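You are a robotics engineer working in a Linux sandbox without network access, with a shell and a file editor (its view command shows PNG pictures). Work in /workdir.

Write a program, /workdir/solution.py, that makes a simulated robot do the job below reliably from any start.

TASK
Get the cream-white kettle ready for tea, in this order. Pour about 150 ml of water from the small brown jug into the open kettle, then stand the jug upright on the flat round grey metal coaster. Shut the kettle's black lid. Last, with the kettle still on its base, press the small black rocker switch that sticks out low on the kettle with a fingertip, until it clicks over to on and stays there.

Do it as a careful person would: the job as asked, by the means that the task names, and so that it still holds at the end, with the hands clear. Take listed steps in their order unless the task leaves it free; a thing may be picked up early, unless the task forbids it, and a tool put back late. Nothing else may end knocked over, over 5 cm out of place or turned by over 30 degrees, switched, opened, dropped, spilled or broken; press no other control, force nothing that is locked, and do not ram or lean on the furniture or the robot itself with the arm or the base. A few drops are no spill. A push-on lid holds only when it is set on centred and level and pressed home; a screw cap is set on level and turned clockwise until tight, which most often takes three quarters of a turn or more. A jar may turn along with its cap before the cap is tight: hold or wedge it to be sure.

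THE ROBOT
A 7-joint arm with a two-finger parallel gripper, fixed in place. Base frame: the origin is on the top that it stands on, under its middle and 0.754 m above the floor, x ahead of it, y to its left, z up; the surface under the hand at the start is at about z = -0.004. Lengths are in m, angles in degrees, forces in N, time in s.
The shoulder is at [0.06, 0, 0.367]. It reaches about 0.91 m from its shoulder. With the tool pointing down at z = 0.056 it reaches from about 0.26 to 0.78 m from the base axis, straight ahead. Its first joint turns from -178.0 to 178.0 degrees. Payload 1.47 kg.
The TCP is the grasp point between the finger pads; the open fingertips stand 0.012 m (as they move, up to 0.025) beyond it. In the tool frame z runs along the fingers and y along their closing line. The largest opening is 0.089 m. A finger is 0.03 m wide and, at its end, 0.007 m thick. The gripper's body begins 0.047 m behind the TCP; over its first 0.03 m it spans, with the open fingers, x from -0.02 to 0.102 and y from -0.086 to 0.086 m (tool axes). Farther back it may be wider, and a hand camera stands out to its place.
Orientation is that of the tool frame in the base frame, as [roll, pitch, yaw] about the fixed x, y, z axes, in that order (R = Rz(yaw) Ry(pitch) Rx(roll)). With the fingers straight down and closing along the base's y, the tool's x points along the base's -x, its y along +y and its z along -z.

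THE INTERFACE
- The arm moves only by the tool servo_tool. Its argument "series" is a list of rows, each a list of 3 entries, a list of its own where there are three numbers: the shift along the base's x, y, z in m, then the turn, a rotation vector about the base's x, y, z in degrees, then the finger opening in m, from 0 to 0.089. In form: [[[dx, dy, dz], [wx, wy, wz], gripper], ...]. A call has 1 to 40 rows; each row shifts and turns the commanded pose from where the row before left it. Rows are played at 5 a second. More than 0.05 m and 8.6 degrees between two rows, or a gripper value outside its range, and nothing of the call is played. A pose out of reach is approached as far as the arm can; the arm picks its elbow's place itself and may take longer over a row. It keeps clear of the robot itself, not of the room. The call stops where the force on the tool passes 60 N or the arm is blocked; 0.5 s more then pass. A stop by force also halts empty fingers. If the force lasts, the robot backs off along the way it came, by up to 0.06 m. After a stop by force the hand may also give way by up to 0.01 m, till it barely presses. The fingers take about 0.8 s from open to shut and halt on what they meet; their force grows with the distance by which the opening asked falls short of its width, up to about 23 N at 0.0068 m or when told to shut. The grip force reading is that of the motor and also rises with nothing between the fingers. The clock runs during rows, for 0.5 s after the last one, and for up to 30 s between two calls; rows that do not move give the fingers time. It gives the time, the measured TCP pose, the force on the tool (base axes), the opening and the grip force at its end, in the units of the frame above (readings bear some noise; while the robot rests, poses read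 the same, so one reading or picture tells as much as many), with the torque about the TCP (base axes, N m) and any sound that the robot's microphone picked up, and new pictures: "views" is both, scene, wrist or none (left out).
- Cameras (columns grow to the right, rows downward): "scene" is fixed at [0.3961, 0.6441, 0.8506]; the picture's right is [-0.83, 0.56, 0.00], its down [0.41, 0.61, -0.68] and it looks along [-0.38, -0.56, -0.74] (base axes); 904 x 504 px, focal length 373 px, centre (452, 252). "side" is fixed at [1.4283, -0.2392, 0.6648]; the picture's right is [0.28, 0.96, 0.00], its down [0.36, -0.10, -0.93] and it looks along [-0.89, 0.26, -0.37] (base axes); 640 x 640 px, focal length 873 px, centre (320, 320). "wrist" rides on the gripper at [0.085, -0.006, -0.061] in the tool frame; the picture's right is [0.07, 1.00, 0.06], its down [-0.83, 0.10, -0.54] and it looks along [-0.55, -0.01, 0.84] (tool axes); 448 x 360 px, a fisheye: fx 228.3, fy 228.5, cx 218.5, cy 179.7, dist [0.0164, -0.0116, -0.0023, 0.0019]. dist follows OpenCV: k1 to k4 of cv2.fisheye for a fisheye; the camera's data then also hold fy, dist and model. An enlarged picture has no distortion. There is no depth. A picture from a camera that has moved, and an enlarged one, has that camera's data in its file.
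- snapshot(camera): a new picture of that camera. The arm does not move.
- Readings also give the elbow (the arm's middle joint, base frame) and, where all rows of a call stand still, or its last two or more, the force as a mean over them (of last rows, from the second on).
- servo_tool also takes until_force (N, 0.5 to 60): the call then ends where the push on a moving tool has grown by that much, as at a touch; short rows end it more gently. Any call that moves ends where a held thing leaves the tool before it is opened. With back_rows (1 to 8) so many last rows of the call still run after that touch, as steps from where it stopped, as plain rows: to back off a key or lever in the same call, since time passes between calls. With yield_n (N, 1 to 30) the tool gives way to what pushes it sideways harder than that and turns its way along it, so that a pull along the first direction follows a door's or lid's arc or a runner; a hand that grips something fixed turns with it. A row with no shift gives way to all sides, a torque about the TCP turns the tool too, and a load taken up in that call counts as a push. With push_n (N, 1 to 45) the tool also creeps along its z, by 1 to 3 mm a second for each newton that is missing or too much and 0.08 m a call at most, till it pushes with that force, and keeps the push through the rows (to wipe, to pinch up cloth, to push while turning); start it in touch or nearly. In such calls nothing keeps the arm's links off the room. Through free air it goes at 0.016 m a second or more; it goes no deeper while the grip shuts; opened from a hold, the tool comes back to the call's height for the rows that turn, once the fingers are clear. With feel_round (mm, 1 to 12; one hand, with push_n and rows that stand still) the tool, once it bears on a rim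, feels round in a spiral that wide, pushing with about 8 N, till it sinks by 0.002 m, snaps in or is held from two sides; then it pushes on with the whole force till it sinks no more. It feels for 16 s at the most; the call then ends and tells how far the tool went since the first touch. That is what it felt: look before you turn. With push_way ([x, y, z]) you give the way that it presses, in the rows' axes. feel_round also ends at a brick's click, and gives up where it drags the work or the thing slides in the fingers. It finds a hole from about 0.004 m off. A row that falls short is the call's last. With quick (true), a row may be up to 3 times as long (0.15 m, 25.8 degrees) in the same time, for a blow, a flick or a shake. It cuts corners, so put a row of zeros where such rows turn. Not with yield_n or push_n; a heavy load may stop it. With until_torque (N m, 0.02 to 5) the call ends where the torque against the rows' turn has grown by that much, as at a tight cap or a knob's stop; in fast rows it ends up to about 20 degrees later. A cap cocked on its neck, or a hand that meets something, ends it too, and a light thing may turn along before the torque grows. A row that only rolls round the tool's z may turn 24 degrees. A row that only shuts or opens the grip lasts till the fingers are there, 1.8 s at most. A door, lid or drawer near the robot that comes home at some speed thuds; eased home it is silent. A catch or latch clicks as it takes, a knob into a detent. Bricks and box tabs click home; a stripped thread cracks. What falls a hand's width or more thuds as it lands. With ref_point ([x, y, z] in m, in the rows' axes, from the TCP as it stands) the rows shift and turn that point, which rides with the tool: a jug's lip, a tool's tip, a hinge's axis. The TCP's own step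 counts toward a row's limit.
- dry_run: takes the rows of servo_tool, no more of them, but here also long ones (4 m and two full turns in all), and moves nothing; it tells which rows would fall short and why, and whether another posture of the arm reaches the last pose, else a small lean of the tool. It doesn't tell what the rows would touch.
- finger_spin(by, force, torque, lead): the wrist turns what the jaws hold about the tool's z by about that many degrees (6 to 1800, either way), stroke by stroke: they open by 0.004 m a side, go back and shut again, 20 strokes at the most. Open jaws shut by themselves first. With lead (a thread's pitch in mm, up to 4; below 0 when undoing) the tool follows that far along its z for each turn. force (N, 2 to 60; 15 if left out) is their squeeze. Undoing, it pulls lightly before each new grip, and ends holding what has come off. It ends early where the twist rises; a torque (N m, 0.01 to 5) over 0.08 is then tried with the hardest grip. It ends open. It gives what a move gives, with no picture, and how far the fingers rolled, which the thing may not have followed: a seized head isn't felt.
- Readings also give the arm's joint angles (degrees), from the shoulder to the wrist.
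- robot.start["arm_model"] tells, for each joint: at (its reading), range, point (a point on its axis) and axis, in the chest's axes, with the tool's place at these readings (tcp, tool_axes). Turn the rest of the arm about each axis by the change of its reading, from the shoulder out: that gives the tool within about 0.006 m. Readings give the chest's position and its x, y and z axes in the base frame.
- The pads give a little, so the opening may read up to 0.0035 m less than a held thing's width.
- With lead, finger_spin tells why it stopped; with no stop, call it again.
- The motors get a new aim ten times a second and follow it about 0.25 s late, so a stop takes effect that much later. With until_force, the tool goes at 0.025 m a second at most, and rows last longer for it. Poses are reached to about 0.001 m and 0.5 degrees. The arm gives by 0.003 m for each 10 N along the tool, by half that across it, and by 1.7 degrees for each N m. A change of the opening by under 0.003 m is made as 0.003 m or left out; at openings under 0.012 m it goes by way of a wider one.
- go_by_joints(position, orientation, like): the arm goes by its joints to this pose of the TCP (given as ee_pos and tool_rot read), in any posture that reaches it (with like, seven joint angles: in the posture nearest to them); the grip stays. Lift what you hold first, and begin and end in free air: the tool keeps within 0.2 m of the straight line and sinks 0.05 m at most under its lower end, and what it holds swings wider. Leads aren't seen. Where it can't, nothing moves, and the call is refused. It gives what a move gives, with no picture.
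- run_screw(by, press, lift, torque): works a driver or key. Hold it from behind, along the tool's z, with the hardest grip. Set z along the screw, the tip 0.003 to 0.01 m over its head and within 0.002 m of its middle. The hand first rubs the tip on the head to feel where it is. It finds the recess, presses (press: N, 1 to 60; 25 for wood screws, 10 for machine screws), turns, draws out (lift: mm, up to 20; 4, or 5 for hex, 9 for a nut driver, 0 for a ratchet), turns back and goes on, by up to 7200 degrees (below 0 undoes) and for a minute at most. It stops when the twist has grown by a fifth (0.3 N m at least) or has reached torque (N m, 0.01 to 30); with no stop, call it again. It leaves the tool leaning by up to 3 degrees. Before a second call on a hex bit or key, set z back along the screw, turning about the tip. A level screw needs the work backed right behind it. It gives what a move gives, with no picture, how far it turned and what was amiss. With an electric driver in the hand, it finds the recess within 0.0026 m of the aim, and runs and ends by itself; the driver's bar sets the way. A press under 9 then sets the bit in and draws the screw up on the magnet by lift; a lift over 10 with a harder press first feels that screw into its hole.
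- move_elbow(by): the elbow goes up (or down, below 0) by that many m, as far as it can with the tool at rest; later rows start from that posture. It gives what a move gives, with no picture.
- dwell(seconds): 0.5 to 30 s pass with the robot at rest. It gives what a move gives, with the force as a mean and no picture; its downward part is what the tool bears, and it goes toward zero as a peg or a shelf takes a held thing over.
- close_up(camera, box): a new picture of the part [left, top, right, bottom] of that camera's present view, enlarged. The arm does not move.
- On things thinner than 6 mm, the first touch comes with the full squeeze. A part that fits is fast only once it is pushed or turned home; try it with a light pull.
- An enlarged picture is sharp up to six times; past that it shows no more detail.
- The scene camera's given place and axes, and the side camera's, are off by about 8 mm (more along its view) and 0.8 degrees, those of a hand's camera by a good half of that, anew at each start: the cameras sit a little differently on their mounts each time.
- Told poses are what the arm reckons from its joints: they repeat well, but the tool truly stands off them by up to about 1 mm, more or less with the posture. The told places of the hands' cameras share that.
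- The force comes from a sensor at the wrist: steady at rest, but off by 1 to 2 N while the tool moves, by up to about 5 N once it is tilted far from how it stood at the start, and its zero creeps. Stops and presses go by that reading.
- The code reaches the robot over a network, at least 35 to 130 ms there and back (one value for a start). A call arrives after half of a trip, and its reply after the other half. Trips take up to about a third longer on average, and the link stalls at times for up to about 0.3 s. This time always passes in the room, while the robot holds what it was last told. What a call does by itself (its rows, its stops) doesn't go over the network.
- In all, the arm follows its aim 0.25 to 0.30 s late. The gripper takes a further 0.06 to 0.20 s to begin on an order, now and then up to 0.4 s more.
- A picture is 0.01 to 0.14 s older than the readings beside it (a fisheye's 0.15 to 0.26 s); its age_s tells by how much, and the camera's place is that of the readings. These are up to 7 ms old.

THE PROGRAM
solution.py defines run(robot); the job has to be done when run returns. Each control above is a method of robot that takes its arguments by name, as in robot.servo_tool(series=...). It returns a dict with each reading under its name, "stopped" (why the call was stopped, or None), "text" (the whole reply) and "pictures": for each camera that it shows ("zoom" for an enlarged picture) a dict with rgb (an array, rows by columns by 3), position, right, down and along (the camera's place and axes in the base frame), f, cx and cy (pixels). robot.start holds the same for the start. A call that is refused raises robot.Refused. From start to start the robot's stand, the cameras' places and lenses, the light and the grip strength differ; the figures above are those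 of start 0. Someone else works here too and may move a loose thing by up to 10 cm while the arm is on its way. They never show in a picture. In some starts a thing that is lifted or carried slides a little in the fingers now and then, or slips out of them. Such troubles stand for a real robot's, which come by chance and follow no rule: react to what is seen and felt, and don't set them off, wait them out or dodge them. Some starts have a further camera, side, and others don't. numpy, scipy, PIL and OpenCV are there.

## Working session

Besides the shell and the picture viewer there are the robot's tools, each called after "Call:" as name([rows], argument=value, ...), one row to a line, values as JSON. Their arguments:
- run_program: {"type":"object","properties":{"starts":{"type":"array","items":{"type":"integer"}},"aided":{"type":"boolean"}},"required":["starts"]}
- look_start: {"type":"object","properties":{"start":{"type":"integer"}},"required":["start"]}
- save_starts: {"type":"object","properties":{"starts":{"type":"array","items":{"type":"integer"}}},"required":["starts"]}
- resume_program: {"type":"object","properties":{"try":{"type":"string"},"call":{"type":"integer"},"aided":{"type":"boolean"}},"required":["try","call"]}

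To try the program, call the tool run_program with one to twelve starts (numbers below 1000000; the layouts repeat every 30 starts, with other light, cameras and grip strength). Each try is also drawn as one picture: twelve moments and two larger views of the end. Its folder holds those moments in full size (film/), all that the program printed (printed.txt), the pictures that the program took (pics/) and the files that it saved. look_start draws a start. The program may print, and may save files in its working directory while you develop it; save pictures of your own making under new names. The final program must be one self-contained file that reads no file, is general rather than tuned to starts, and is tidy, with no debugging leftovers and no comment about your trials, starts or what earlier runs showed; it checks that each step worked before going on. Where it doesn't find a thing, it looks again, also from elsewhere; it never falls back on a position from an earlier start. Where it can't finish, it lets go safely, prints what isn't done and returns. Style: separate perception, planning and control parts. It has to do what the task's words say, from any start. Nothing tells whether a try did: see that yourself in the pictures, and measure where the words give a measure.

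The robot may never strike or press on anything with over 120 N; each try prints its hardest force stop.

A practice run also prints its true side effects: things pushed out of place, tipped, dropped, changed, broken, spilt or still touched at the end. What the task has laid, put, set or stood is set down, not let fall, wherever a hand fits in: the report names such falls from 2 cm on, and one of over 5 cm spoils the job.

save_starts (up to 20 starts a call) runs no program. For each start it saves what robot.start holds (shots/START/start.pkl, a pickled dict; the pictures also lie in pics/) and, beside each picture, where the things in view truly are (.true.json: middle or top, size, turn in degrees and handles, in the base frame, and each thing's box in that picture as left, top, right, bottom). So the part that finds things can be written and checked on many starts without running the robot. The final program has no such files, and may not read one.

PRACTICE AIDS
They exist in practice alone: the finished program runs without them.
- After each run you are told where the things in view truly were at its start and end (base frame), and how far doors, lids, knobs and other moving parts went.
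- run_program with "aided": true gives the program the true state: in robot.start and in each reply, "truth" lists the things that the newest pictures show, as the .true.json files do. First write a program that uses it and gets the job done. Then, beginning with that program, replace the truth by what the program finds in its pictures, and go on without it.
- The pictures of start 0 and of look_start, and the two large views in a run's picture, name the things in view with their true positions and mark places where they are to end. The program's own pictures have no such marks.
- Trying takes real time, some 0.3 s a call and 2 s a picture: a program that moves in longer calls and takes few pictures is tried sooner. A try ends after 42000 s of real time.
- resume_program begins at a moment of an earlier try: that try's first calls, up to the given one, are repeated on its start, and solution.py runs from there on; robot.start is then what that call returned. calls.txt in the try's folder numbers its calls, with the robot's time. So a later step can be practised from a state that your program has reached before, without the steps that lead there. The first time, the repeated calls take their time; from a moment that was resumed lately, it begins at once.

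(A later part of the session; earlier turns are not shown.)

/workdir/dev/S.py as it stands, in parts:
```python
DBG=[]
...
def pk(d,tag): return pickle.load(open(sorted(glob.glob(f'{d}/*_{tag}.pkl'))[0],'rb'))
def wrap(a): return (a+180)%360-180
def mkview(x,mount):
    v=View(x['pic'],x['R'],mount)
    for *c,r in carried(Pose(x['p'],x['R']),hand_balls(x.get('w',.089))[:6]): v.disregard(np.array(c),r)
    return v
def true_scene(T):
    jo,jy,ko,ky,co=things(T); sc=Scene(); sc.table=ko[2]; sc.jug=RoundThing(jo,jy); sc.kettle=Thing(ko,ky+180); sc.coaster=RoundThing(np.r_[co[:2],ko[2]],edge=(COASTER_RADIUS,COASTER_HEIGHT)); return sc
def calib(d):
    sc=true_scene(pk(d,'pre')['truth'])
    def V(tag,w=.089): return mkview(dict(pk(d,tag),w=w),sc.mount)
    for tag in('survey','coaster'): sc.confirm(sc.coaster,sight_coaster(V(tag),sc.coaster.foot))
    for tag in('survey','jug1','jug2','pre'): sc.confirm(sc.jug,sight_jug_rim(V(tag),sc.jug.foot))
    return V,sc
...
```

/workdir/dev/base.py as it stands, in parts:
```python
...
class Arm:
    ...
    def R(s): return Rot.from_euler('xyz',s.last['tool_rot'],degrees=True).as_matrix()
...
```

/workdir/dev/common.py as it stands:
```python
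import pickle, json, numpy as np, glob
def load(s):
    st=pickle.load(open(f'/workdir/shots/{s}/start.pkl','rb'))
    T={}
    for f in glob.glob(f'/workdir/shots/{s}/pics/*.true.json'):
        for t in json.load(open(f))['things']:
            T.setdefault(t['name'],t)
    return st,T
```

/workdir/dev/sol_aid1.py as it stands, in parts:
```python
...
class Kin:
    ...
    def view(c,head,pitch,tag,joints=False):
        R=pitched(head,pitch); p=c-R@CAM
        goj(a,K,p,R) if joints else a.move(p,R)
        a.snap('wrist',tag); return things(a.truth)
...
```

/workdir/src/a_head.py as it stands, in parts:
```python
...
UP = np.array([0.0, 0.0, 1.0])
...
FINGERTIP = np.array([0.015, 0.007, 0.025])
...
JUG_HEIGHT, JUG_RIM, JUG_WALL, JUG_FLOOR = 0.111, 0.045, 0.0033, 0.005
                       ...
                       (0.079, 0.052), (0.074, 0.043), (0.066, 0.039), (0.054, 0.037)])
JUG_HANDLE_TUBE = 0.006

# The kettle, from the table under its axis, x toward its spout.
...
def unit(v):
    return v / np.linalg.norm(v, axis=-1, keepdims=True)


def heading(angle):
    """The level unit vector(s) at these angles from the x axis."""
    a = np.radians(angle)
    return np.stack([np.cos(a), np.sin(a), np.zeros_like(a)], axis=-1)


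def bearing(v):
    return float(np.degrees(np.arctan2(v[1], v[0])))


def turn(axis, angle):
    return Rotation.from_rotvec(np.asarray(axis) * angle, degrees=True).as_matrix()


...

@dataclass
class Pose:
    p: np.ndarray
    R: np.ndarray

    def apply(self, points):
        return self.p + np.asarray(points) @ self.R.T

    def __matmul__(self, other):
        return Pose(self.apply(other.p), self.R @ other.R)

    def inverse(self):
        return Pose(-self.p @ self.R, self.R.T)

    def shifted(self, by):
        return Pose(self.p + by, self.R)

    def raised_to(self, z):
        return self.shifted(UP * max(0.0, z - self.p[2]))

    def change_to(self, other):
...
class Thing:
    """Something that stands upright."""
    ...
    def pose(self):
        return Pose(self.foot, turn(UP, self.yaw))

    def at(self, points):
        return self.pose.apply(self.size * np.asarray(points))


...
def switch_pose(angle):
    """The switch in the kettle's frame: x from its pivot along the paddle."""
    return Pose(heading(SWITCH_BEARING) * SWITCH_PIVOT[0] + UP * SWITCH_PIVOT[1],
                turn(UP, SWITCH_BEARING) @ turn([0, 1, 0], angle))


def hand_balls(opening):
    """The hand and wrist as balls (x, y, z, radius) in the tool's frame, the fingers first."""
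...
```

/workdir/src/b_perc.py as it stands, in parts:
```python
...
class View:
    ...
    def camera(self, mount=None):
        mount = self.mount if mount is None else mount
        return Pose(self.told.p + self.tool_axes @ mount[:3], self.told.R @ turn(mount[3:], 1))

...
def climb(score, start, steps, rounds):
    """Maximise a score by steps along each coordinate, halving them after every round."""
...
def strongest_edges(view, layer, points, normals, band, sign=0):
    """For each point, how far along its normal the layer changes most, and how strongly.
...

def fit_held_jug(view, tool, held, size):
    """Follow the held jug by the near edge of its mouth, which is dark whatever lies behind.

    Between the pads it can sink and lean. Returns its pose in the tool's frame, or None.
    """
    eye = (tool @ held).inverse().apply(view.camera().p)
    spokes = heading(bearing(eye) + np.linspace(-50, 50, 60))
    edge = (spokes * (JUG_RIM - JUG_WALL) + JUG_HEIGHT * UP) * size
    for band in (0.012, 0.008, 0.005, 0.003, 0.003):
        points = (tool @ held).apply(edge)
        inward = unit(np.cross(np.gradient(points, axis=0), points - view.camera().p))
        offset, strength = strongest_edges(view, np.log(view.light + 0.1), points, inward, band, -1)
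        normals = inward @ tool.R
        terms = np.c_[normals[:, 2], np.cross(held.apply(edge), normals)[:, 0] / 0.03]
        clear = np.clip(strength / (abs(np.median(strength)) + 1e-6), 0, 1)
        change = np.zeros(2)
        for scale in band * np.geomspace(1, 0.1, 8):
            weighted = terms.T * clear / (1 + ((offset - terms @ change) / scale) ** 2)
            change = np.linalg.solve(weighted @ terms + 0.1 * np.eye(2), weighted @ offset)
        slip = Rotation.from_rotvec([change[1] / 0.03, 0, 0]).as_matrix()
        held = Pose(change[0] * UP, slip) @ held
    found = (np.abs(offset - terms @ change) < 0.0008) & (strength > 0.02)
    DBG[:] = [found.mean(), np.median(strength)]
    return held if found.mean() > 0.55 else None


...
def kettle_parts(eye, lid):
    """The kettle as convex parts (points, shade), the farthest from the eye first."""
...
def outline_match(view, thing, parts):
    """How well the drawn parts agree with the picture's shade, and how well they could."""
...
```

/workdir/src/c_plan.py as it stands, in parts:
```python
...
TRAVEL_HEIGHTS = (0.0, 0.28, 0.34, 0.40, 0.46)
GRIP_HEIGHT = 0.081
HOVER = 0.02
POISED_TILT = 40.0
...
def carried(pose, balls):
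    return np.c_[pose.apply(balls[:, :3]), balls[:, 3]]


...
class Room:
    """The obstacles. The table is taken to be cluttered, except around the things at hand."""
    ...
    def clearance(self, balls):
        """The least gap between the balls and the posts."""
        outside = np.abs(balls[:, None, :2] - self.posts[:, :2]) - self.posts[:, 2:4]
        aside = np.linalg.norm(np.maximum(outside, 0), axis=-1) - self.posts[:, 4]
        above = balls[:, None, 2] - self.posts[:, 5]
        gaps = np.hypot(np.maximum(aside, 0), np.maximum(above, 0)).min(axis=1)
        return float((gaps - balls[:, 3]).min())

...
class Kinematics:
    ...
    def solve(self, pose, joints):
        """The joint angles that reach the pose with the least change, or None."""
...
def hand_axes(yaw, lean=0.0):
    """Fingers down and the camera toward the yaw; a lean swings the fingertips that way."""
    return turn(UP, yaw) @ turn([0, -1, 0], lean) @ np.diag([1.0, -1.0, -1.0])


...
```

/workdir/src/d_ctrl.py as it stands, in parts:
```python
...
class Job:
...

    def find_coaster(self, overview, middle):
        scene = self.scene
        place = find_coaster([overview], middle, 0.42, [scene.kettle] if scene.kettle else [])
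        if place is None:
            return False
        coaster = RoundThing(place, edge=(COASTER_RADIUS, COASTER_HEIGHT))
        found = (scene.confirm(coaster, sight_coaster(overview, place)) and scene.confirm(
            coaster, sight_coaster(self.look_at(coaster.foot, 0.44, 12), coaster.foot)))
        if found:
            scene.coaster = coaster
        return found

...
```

View /workdir/dev/v.png

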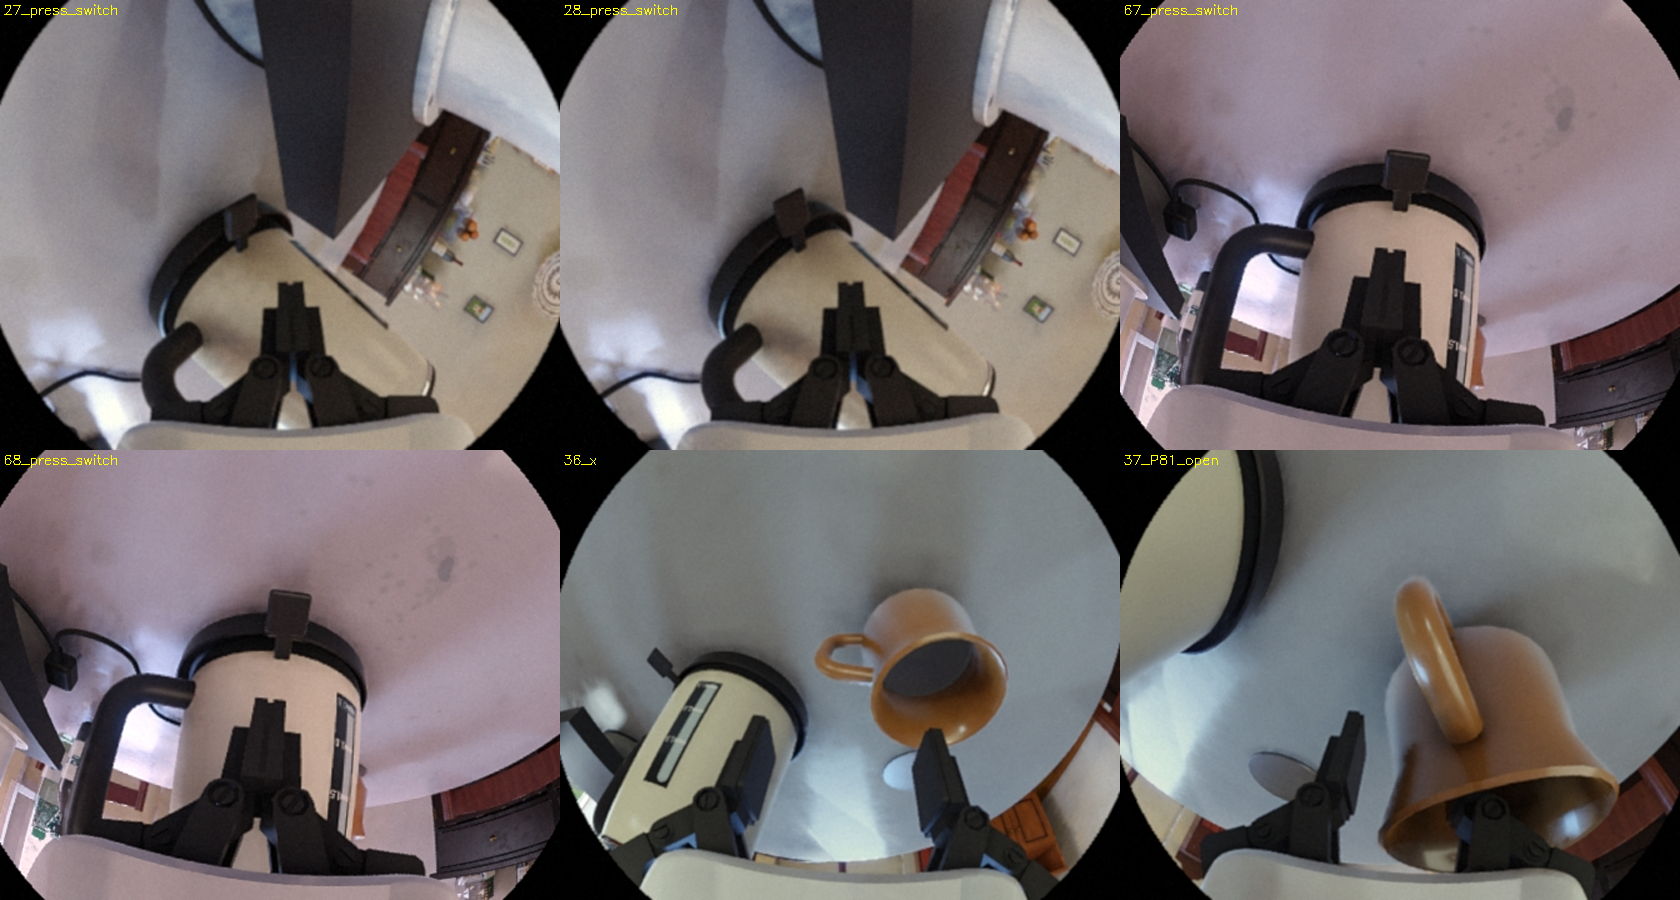

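```bash
cd /workdir; tail -24 runs/009_start0/dev.txt | cut -c1-190; cat dev/S.py; cat dev/m1.py
```

```text
 462.3 travel [365.  133.9 412.5] lean 0.0 [] (0.0)
 463.4   pic 66 study_kettle
 463.4 kettle_likeness 0.8181 [] (0.0)
 463.4 kettle_likeness 0.8181 [] (0.0)
 463.4 study_kettle True re jug [-0.8  0.2] -1.0 kettle [-0.2  0.8] 1.2 coaster [-0.4  0.6] table -1.5 size 0.990 z -5.5 mount [-0.4  8.  -2.1] [-0.5 -0.1 -0.8] (0.1)
 463.4    servo 2  [0.3654, 0.1343, 0.4121] [ 10 -29  10 130   5  79  -5] [0.0, 0.4, 0.2] 0.0   [3s]
 465.3    servo 7  [0.2438, 0.1364, 0.3683] [ 11 -55  18 150  14  84  23] [0.3, 0.9, -0.1] 0.0   [3s]
 467.4 travel 0 [] (0.0)
 467.4    servo 14 6 [0.2438, 0.1367, 0.2985] [ 12 -54  21 161  18  73  23] [0.4, 0.3, 0.2] 0.0   [5s]
 470.8    servo 34 12 [0.3651, 0.1277, 0.2831] [  2 -26  20 148  10  57  18] [-0.1, 0.7, -0.3] 0.0   [11s]
 478.2    servo 22 10.2 [0.3651, 0.1279, 0.2664] [  2 -24  20 150  10  54  18] [-1.5, 0.6, 3.2] 0.0  stopped in row 13: the force on the tool changed by as much as was ask [5s]
 481.4    servo 13 16.7 [0.3658, 0.1282, 0.2629] [  2 -24  20 150  10  53  18] [0.5, 0.5, 0.8] 0.0 click stopped in row 7: the force on the tool changed by as much as was aske [5s]
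 483.4    servo 4  [0.3642, 0.1273, 0.313] [  2 -28  18 145  10  63  18] [0.1, 0.3, -0.2] 0.0   [3s]
 484.8 shut_lid None re jug [-0.8  0.2] -1.0 kettle [-0.2  0.8] 1.2 coaster [-0.4  0.6] table -1.5 size 0.990 z -5.5 mount [-0.4  8.  -2.1] [-0.5 -0.1 -0.8] (0.1)
 484.8    servo 23  [0.2984, 0.2387, 0.1274] [ 26   6  26 148 -31  39 -38] [-0.5, 0.4, 0.2] 0.0   [8s]
 490.8 travel [[-0.4  0.9  0.1] [ 0.9  0.4 -0.3] [-0.3 -0.  -1. ]] [] (0.0)
 491.8   pic 67 press_switch
 491.8 kettle_likeness 0.7456 [] (0.0)
 491.8    servo 11 6 [0.3088, 0.2259, 0.0771] [ 26  16  20 147 -46  32 -28] [-0.5, 0.8, -0.5] 0.0   [5s]
 494.8    servo 9 10 [0.3083, 0.2273, 0.0584] [ 28  20  18 146 -50  31 -24] [-0.5, 0.6, -0.3] 0.0 click  [5s]
 497.2    servo 6  [0.2974, 0.2382, 0.128] [ 25   6  26 148 -31  39 -38] [-0.6, 0.9, -0.6] 0.0   [3s]
 500.0   pic 68 press_switch
 500.0    servo 7  [0.2979, 0.2382, 0.2287] [ 27 -12  27 146 -13  54 -54] [0.0, 0.5, -0.3] 0.0   [3s]
 502.1 press_switch None re jug [-0.8  0.2] -1.0 kettle [-0.2  0.8] 1.2 coaster [-0.4  0.6] table -1.5 size 0.990 z -5.5 mount [-0.4  8.  -2.1] [-0.5 -0.1 -0.8] (0.7)
DBG=[]
import glob,pickle,time,sys
for _f in sorted(glob.glob('/workdir/src/[a-e]_*.py')): exec(compile(open(_f).read(),_f,'exec'))
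from base import things
from common import load
np.set_printoptions(precision=1,suppress=True,linewidth=200)
def pk(d,tag): return pickle.load(open(sorted(glob.glob(f'{d}/*_{tag}.pkl'))[0],'rb'))
def wrap(a): return (a+180)%360-180
def mkview(x,mount):
    v=View(x['pic'],x['R'],mount)
    for *c,r in carried(Pose(x['p'],x['R']),hand_balls(x.get('w',.089))[:6]): v.disregard(np.array(c),r)
    return v
def true_scene(T):
    jo,jy,ko,ky,co=things(T); sc=Scene(); sc.table=ko[2]; sc.jug=RoundThing(jo,jy); sc.kettle=Thing(ko,ky+180); sc.coaster=RoundThing(np.r_[co[:2],ko[2]],edge=(COASTER_RADIUS,COASTER_HEIGHT)); return sc
def calib(d):
    sc=true_scene(pk(d,'pre')['truth'])
    def V(tag,w=.089): return mkview(dict(pk(d,tag),w=w),sc.mount)
    for tag in('survey','coaster'): sc.confirm(sc.coaster,sight_coaster(V(tag),sc.coaster.foot))
    for tag in('survey','jug1','jug2','pre'): sc.confirm(sc.jug,sight_jug_rim(V(tag),sc.jug.foot))
    return V,sc
def dots(im,v,P,col,s):
    for u in (v.project(P)+.5)*s-.5: cv2.circle(im,tuple(np.round(u*16).astype(int)),20,col,-1,cv2.LINE_AA,4)
def big(v,s): return cv2.resize(v.picture['rgb'][...,::-1],None,fx=s,fy=s,interpolation=cv2.INTER_CUBIC)
# kinematic mock: runs the job with true places, no pictures
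from S import *
import traceback
class Mock:
    class Refused(Exception): pass
    def __init__(s,st): s.start=st; s.K=Kinematics(st); s.q=np.array(st['joint angles']); s.w=.089; s.rows=0; s.sw=0; s.pose=s.K.forward(s.q)[0]
    def rep(s,**k): return dict(ee_pos=s.pose.p,tool_rot=Rotation.from_matrix(s.pose.R).as_euler('xyz',degrees=True),gripper_width=s.w,contact_force=[0,0,0],text='',**{'joint angles':s.q,'stopped':None,**k})
    def dry_run(s,series): return dict(text='')
    def dwell(s,seconds): return s.rep()
    def go_by_joints(s,position,orientation,like): s.q=np.array(like); s.pose=s.K.forward(s.q)[0]; s.sw+=1; LOG.append('swing'); return s.rep()
    def servo_tool(s,series,until_force=None):
        for d,w,g in series:
            s.pose=Pose(s.pose.p+d,turn(w,1)@s.pose.R); q=s.K.solve(s.pose,s.q); s.rows+=1
            if q is None: LOG.append('LIM')
            else: s.q=q
            if g==0 and s.w>0.02 and s.pose.p[2]<.1: s.w=.0495 if s.w>.045 else .0111
            elif g>0 or (not J.hold and s.w!=.0111): s.w=g
            if until_force==3.5 and s.pose.p[2]<J.scene.table+.083: return s.rep(stopped='touch')
        return s.rep(**({'heard':'click'} if until_force==10 else {}))
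def mock(s,perturb=None):
    global J,LOG
    st,T=load(s); r=Mock(st); J=Job(r); t=true_scene(T); LOG=[]; t0=time.time()
    if perturb: perturb(t)
    J.look=lambda:None; J.scene.confirm=lambda a,b:True; J.check_kettle=lambda v:None; J.scene.table=t.table
    G=Job.travel.__globals__
    G.update(sight_jug_rim=lambda v,p:Sighting(None,0,1,p,0),find_handle=lambda v,j:j.yaw,fit_held_jug=lambda v,t,h,s:h,coaster_shows=lambda *a:True,fit_kettle=lambda v,g,l:g,kettle_likeness=lambda *a:1,fit_paddle=lambda v,k:k,paddle_match=lambda v,k,a:a)
    tv=J.travel
    def travel(w,touching=None):
        c=tv(w,touching)
        if isinstance(c,Grasp): LOG.append(f'g{c.angle},{c.side}')
        elif isinstance(c,np.ndarray): o=t.kettle.yaw+120; LOG.append(f'sw lean{np.degrees(np.arccos(-c[2,2])):.0f} way{wrap(bearing(-c[:,2])-o):.0f} yaw{wrap(bearing(c[:,0])-o):.0f} q{r.q.round().astype(int)}')
        elif not isinstance(c,Pose): LOG.append(round(c) if abs(c-round(c))<1e-9 and isinstance(c,int) else f'y{c-J.scene.jug.yaw:.0f}')
        else: LOG.append('v')
        return c
    J.travel=travel
    try:
        J.look_at(t.jug.foot,.55,-4); J.study_kettle(t.kettle); J.look_at(t.coaster.foot,.44,12); J.scene.coaster=t.coaster; J.study_jug(t.jug)
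        J.tip_jug(78); J.study_jug(J.scene.jug); J.stand_jug_on_coaster(); J.shut_lid(); J.press_switch()
    except Trouble as e: LOG.append('TROUBLE '+str(e)+str([f.name for f in traceback.extract_tb(e.__traceback__)][1:3]))
    print(s,r.rows,f'{time.time()-t0:.0f}s',*LOG,flush=True)
if __name__=='__main__':
    for s in (map(int,sys.argv[1:]) if sys.argv[1:] else range(40)): mock(s)
```

```bash
cd /workdir/dev && cat > /tmp/a.py <<'E'
import sys; sys.path.insert(0,'/workdir/dev')
from S import *
for d,ps in (('009_start26',[[0.1488,-0.1647,0.0627],[0.1486,-0.1651,0.0595],[0.1495,-0.1653,0.0515]]),('009_start0',[[0.3083,0.2273,0.0584]])):
    x=pk('/workdir/runs/'+d,'press_switch'); sc=true_scene(x['truth']); k=sc.kettle
    print(d,k.foot,k.yaw,x['truth']['kettle switch'])
    F=(k.pose@switch_pose(0)).inverse()
    for p in ps:
        t=Pose(np.array(p),x['R']); c=np.array(list(product((-1,1),(-1,1),(1,))))*FINGERTIP
        print((F.apply(t.apply(c))*1e3).round(1).tolist())
        b=carried(t,hand_balls(0)); r=Room(sc); r.posts=r.posts[:1]; print('  platform gaps',[round(r.clearance(bb[None])*1e3) for bb in b])
E
python3 /tmp/a.py; for r in ../runs/007*; do echo "== $r"; tail -n 12 $r/printed.txt | grep -o "^[a-z0-9]* t [0-9.]* \[[^]]*\]\|F \[[^]]*\]\|click" | tr '\n' ' ' | cut -c1-600; echo; done
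```

```text
009_start26 [ 0.3 -0.2 -0. ] 44.0 {'name': 'kettle switch', 'centre': [0.157, -0.144, 0.037], 'handles': [[0.153, -0.143, 0.041]], 'moves': 'turns', 'axis': [-0.29, -0.96, 0.0], 'pivot': [0.195, -0.155, 0.037], 'now': 0.0, 'shut_open': [0.0, 14.0]}
[[19.9, 9.0, 7.6], [21.5, -0.5, 17.7], [48.6, 5.7, -0.3], [50.3, -3.8, 9.8]]
  platform gaps [20, 16, 43, 25, 83, 29, 81, 63, 19, 57, 104, 138, 176]
[[20.0, 9.5, 4.4], [21.6, -0.1, 14.5], [48.7, 6.1, -3.5], [50.4, -3.4, 6.6]]
  platform gaps [20, 17, 44, 26, 83, 28, 81, 62, 20, 57, 103, 137, 175]
[[19.0, 9.4, -3.6], [20.7, -0.1, 6.5], [47.8, 6.1, -11.5], [49.5, -3.5, -1.4]]
  platform gaps [21, 17, 44, 26, 83, 24, 80, 59, 20, 56, 100, 134, 171]
009_start0 [ 0.4  0.1 -0. ] 355.0 {'name': 'kettle switch', 'centre': [0.306, 0.23, 0.034], 'handles': [[0.304, 0.234, 0.038]], 'moves': 'turns', 'axis': [-0.91, -0.42, 0.0], 'pivot': [0.323, 0.194, 0.034], 'now': 0.0, 'shut_open': [0.0, 14.0]}
[[14.3, 4.7, 4.3], [14.5, -9.3, 4.3], [42.8, 5.2, -5.0], [43.1, -8.8, -5.0]]
  platform gaps [151, 156, 135, 160, 99, 188, 112, 148, 130, 132, 144, 167, 198]
== ../runs/007_start0
click  t 121.0 [0.3005, 0.2464, 0.1191] F [0.1, 0.6, -0.2] click 

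== ../runs/007_start1
click  t 121.5 [0.0998, -0.2056, 0.2126] F [0.4, 0.2, 0.2] 

== ../runs/007_start11
 t 123.3 [0.1339, -0.1593, 0.1943] F [-0.1, 0.1, 0.0] 

== ../runs/007_start2
click  t 118.9 [0.2005, -0.1201, 0.2553] F [-0.2, 0.2, 0.6] 

== ../runs/007_start26
click  t 118.6 [0.1283, -0.1363, 0.2309] F [-0.4, -0.1, 0.3] 

== ../runs/007_start6
click  t 122.6 [0.3115, 0.1704, 0.1117] F [-0.1, 0.0, 0.2] click 

== ../runs/007_start8
click  t 128.7 [0.3096, 0.2356, 0.1143] F [-0.3, -0.4, 0.5] click 

== ../runs/007_start9
click  t 128.1 [0.1652, 0.3279, 0.1166] F [-0.2, 0.2, 0.0] click 
```

```bash
cd /workdir/dev && cat > k2.py <<'E'
from S import *
from scipy.optimize import minimize
def cases():
    for d in sorted(glob.glob('/workdir/runs/0*')):
        fs=sorted(glob.glob(d+'/*_study_kettle.pkl'))
        if not fs: continue
        mount=pickle.load(open(sorted(glob.glob(d+'/[0-9]*.pkl'))[-1],'rb'))['mount']
        for f in fs[:1]+fs[1:][-1:]:
            x=pickle.load(open(f,'rb'))
            if x['truth']: yield f[14:34],mkview(x,mount),mkview(pk(d,'find'),mount),true_scene(x['truth']).kettle
    for d in sorted(glob.glob('/workdir/runs/007*')):
        V,sc=calib(d); yield d[14:],V('kettle'),V('survey'),sc.kettle
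def fit2(views,kettle,lid,piv,rounds=4):
    drawn = [kettle_parts(kettle.pose.inverse().apply(view.camera().p), lid) for view in views]
    def moved(by):
        return Thing(kettle.at([by[0]+piv,by[1],0])-piv*heading(kettle.yaw+by[2]), kettle.yaw + by[2])
    def match(by):
        return sum(outline_match(view, moved(by), parts)[0] for view, parts in zip(views, drawn))
    return moved(climb(match, np.zeros(3), [0.006, 0.006, 5.0], rounds))
if __name__=='__main__':
  rng=np.random.default_rng(0); E={}
  for nm,v,o,k in cases():
    line=''
    for key,views,piv in (('v0',[v],0),('v-.04',[v],-.04),('vo0',[v,o],0),('vo-.04',[v,o],-.04)):
        es=[]
        for dy in(-6,6):
            g=Thing(k.foot+np.r_[rng.normal(0,.004,2),0],k.yaw+dy); f=fit2(views,g,82,piv); es.append(np.r_[k.pose.inverse().apply(f.foot)[:2]*1e3,wrap(f.yaw-k.yaw)])
        E.setdefault(key,[]).extend(es); line+=f' | {es[0][2]:5.1f} {es[1][2]:5.1f}'
    print(nm.ljust(20),line,es[1])
  for k,e in E.items(): e=np.array(e); print(k,e.mean(0),e.std(0),abs(e).max(0))
E
python3 k2.py
```

```text
009_start0/01_study_  |   0.9   1.0 |   1.5   1.0 |   1.5   2.2 |   2.1   1.6 [-0.7  0.   1.6]
009_start0/66_study_  |   1.5   1.0 |   1.5   1.6 |   1.5   1.6 |   1.5   1.6 [0.3 0.7 1.6]
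009_start26/01_study  |  -2.9  -4.0 |  -9.8  -4.0 |  -3.5  -2.8 |  -3.5  -2.1 [ 2.  -1.1 -2.1]
009_start26/22_study  |  -1.0  -1.5 |  -2.2  -0.9 |  -1.6  -2.1 |  -1.6  -1.5 [ 2.7 -0.3 -1.5]
007_start0            |  -0.4  -0.2 |   0.2  -0.2 |   0.9   0.4 |   0.9   0.4 [-2.6 -2.2  0.4]
007_start1            |  -1.6  -1.5 |  -1.6  -1.5 |  -1.6  -1.5 |  -2.2  -1.5 [ 1.6 -0.5 -1.5]
007_start11           |   0.2   1.0 |  -1.0   0.4 |  -0.4  -0.2 |  -1.6  -0.2 [-1.6  0.5 -0.2]
007_start2            |  -2.9  -2.8 |  -2.9  -2.8 |  -2.9  -2.8 |  -2.9  -2.8 [ 1.3 -1.7 -2.8]
007_start26           |   1.5   1.6 |  -0.4   1.0 |  -0.4  -0.2 |  -1.0   0.4 [ 3.  -3.   0.4]
007_start6            |  -0.4  -0.9 |  -0.4  -0.2 |  -0.4  -0.2 |  -0.4   0.4 [-1.6 -0.7  0.4]
007_start8            |  -0.4  -0.9 |  -0.4  -0.2 |  -0.4  -0.2 |   0.2   0.4 [-4.   0.7  0.4]
007_start9            |  -1.0   8.5 |  -1.0  -0.9 |  -1.0  -1.5 |  -1.0  -1.5 [-3.5 -1.3 -1.5]
v0 [-0.8 -0.4 -0.2] [3.8 2.2 2.4] [14.   7.5  8.5]
v-.04 [-0.4 -0.8 -1. ] [2.7 1.4 2.3] [5.3 3.5 9.8]
vo0 [-0.3 -0.8 -0.7] [2.4 1.  1.5] [4.8 2.8 3.5]
vo-.04 [-0.2 -0.7 -0.6] [2.3 1.1 1.5] [4.1 3.  3.5]
```

```bash
cd /workdir && cp -r src dev/src_v1 && python3 - <<'E'
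import re
def sub(f,a,b,n=1):
    s=open(f).read(); assert s.count(a)>=1,(f,a); open(f,'w').write(s.replace(a,b) if n==0 else s.replace(a,b,n))
B='src/b_perc.py'; C='src/c_plan.py'; D='src/d_ctrl.py'
s=open(B).read()
i=s.index('def fit_held_jug'); j=s.index('def find_coaster')
s=s[:i]+'''def trace_held_jug(view, tool, held, size):
    """Follow the held jug by the near edge of its mouth, which is dark whatever lies behind.

    Between the pads it can sink and lean. Returns its pose in the tool's frame, and the share
    of that edge that was found.
    """
    eye = (tool @ held).inverse().apply(view.camera().p)
    spokes = heading(bearing(eye) + np.linspace(-50, 50, 60))
    edge = (spokes * (JUG_RIM - JUG_WALL) + JUG_HEIGHT * UP) * size
    for band in (0.008, 0.006, 0.004, 0.003, 0.003):
        points = (tool @ held).apply(edge)
        inward = unit(np.cross(np.gradient(points, axis=0), points - view.camera().p))
        offset, strength = strongest_edges(view, np.log(view.light + 0.1), points, inward, band, -1)
        normals = inward @ tool.R
        terms = np.c_[normals[:, 2], np.cross(held.apply(edge), normals)[:, 0] / 0.03]
        clear = np.clip(strength / (abs(np.median(strength)) + 1e-6), 0, 1)
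        change = np.zeros(2)
        for scale in band * np.geomspace(1, 0.1, 8):
            weighted = terms.T * clear / (1 + ((offset - terms @ change) / scale) ** 2)
            change = np.linalg.solve(weighted @ terms + 0.1 * np.eye(2), weighted @ offset)
        slip = Rotation.from_rotvec([change[1] / 0.03, 0, 0]).as_matrix()
        held = Pose(change[0] * UP, slip) @ held
    found = (np.abs(offset - terms @ change) < 0.0008) & (strength > 0.04)
    DBG[:] = DBG + [found.mean(), np.median(strength)]
    return held, found.mean()


def fit_held_jug(view, tool, held, size):
    """The jug's pose in the tool's frame, or None. It may have slid along its curved neck."""
    for slide in np.arange(0, 0.04, 0.008):
        sag = turn([np.sign(held.p[1]), 0, 0], np.degrees(slide / JUG_NECK_CURVE))
        pose, share = trace_held_jug(view, tool, Pose(slide * UP, sag) @ held, size)
        if share > 0.6:
            return pose
    return None


'''+s[j:]
open(B,'w').write(s)
sub('src/a_head.py','JUG_HANDLE_TUBE = 0.006\n','JUG_NECK_CURVE = 0.11\n')
s=open(C).read()
i=s.index('@dataclass\nclass Grasp'); j=s.index('@dataclass\nclass Hold')
s=s[:i]+'''@dataclass
class Grasp:
    """A pinch on the jug's neck from above, so far round from its handle, the camera on one side.

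    The fingers lean a little, so that the outer one lies along the jug's shoulder.
    """
    angle: float
    side: int

    def tool_pose(self, jug):
        way = jug.yaw + self.angle
        return Pose(jug.at(heading(self.angle) * GRIP_RADIUS + GRIP_HEIGHT * UP),
                    turn(heading(way - 90), GRIP_LEAN) @ hand_axes(way + 90 * self.side))


GRASPS = [Grasp(-side * angle, side)
          for side in (-1, 1) for angle in (60, -60, 95, -95, 130, -130)]


'''+s[j:]
s=s.replace('GRIP_HEIGHT = 0.081\n','GRIP_RADIUS, GRIP_HEIGHT, GRIP_LEAN = 0.039, 0.081, 5.5\n')
open(C,'w').write(s)
E
grep -n "JUG_HANDLE_TUBE" src/*.py
cd dev && cat > h2.py <<'E'
from S import *
for d in sorted(glob.glob('/workdir/runs/010*')):
    for f in sorted(glob.glob(d+'/*_P8?_shut.pkl')):
        n=int(f.split('/')[-1][:2]); h=int(f.split('_P')[1][:2])/1e3; out=''
        x=pickle.load(open(f,'rb')); t=x['truth']['stoneware jug']; tool=Pose(x['p'],x['R'])
        sgn=np.sign(tool.inverse().apply(t['centre'])[1]); j=Thing(np.zeros(3))
        GRIP_HEIGHT=h; GRIP_LEAN=5.5 if h<.083 else 2.5
        held=Grasp(60,-sgn).tool_pose(j).inverse(); big_=False
        for k in range(4):
            g=glob.glob(f'{d}/{n+k:02d}_P*.pkl')
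            if not g: break
            x=pickle.load(open(g[0],'rb')); t=x['truth']['stoneware jug']; tool=Pose(x['p'],x['R']); DBG[:]=[]
            p=fit_held_jug(mkview(x,x['mount']),tool,held,x['size'])
            if p is None: out+=f'| None {np.round(DBG,2).tolist()}'; big_=True; continue
            c=p.apply(np.array([.0185,0,.0555]))-tool.inverse().apply(t['centre']); tilt=np.degrees(np.arccos((tool@p).R[2,2]))
            sl=(p.inverse().p[2]-h)*1e3; big_|=sl>4
            out+=f'| s{sl:3.0f} e{c*1e3} t{tilt-t["tilt"]:4.1f} {len(DBG)//2} {DBG[-2]:.2f} '; held=p
        if big_ or n<20: print(d[-7:],n,out)
E
python3 h2.py
```

```text
_start0 14 | s  4 e[1.6 0.9 2.4] t 1.0 1 1.00 | s  4 e[1.2 1.5 2.1] t 0.9 1 1.00 | None [0.12, 0.01, 0.1, 0.0, 0.03, 0.0, 0.07, 0.02, 0.07, 0.01]
_start0 19 | s  3 e[-1.4 -1.1  1.9] t 1.0 1 0.88 | s  3 e[-0.7 -1.   2.1] t 0.7 1 0.90 | s  3 e[-1.  -1.3  2. ] t-1.3 1 0.75 | s  3 e[-0.7 -1.6  2. ] t 1.1 1 0.92 
start10 14 | s  1 e[ 1.2  0.7 -0.4] t 0.0 1 1.00 | s  0 e[ 0.9  1.2 -0.7] t 0.2 1 1.00 | s  1 e[ 0.6  1.  -0.7] t-1.0 1 0.87 | s  1 e[ 0.9  0.7 -0.5] t 0.6 1 1.00 
start12 14 | s -3 e[ 0.8  1.5 -2.3] t 0.6 1 1.00 | s -2 e[ 1.3  1.2 -2.1] t 0.2 1 1.00 | s -2 e[ 1.5  0.9 -3. ] t-0.9 1 1.00 | s -3 e[ 1.1  1.  -2.5] t 0.6 1 1.00 
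start12 44 | s -3 e[ 0.8  1.2 -2.3] t 0.1 1 1.00 | s -3 e[ 1.3  1.2 -2.1] t 0.3 1 1.00 | s  5 e[ 1.7  0.9 -1.7] t-0.8 1 0.92 | s  9 e[ 0.8  1.6 -1.6] t-1.7 1 1.00 
start14 14 | s -1 e[ 1.6  1.5 -1.5] t 0.7 1 1.00 | s -1 e[ 1.7  0.6 -1.2] t 0.7 1 1.00 | s -1 e[ 0.7  1.4 -1. ] t-1.5 1 0.83 | s -1 e[ 1.7  0.7 -1. ] t 0.7 1 1.00 
_start2 14 | s -1 e[ 1.1  0.9 -1.9] t 0.3 1 1.00 | s -1 e[ 0.4  0.4 -1.1] t 0.9 1 1.00 | s -1 e[ 1.3  0.6 -1.5] t-1.0 1 1.00 | s -0 e[ 0.6  1.1 -1.4] t 0.4 1 1.00 
start30 14 | s -2 e[ 1.2  1.1 -2.5] t 1.4 1 1.00 | s -1 e[ 0.7  1.1 -1.5] t 0.7 1 1.00 | s -2 e[ 0.6  0.3 -2.4] t-0.6 1 1.00 | s -1 e[ 0.8  0.8 -2.3] t 1.1 1 1.00 
start30 44 | s -1 e[ 1.2  1.2 -1.8] t 1.4 1 1.00 | s 24 e[ 1.   3.8 -0.4] t 1.4 3 0.83 | s 21 e[ 1.2 -2.8 -1.9] t 0.7 1 0.95 | s 21 e[ 1.4 -0.9 -1.4] t 0.2 1 0.87 
_start5 14 | s -1 e[ 2.3  1.1 -0.7] t 0.3 1 1.00 | s -1 e[ 2.4  1.5 -0.6] t-0.1 1 1.00 | s -0 e[ 1.9  0.4 -1.2] t-0.3 1 1.00 | s -1 e[ 2.2  2.2 -0.9] t 0.4 1 1.00 
_start7 14 | s  0 e[1.5 0.5 0.7] t 1.1 1 1.00 | s  1 e[1.1 0.3 0.9] t 0.9 1 1.00 | s  0 e[1.2 0.5 1.2] t-0.4 1 1.00 | s  0 e[1.3 0.6 0.7] t 0.1 1 1.00 
```

```bash
cd /workdir && grep -n "GRIP_\|grasp\.\(opening\|width\)\|GRASPS\[0\]" src/*.py
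```

```text
src/c_plan.py:10:GRIP_RADIUS, GRIP_HEIGHT, GRIP_LEAN = 0.039, 0.081, 5.5
src/c_plan.py:186:        return Pose(jug.at(heading(self.angle) * GRIP_RADIUS + GRIP_HEIGHT * UP),
src/c_plan.py:187:                    turn(heading(way - 90), GRIP_LEAN) @ hand_axes(way + 90 * self.side))
src/d_ctrl.py:238:        arm.grip(GRASPS[0].opening)
src/d_ctrl.py:240:        arm.grip(grasp.opening)
src/d_ctrl.py:249:        if hold.seen is None or abs(arm.width - grasp.width * jug.size) > 0.006:
src/d_ctrl.py:280:        self.arm.grip(self.hold.grasp.opening)
src/d_ctrl.py:317:        elif scene.jug and np.linalg.norm(arm.pose.p - scene.jug.at(GRIP_HEIGHT * UP)) < 0.075:
```

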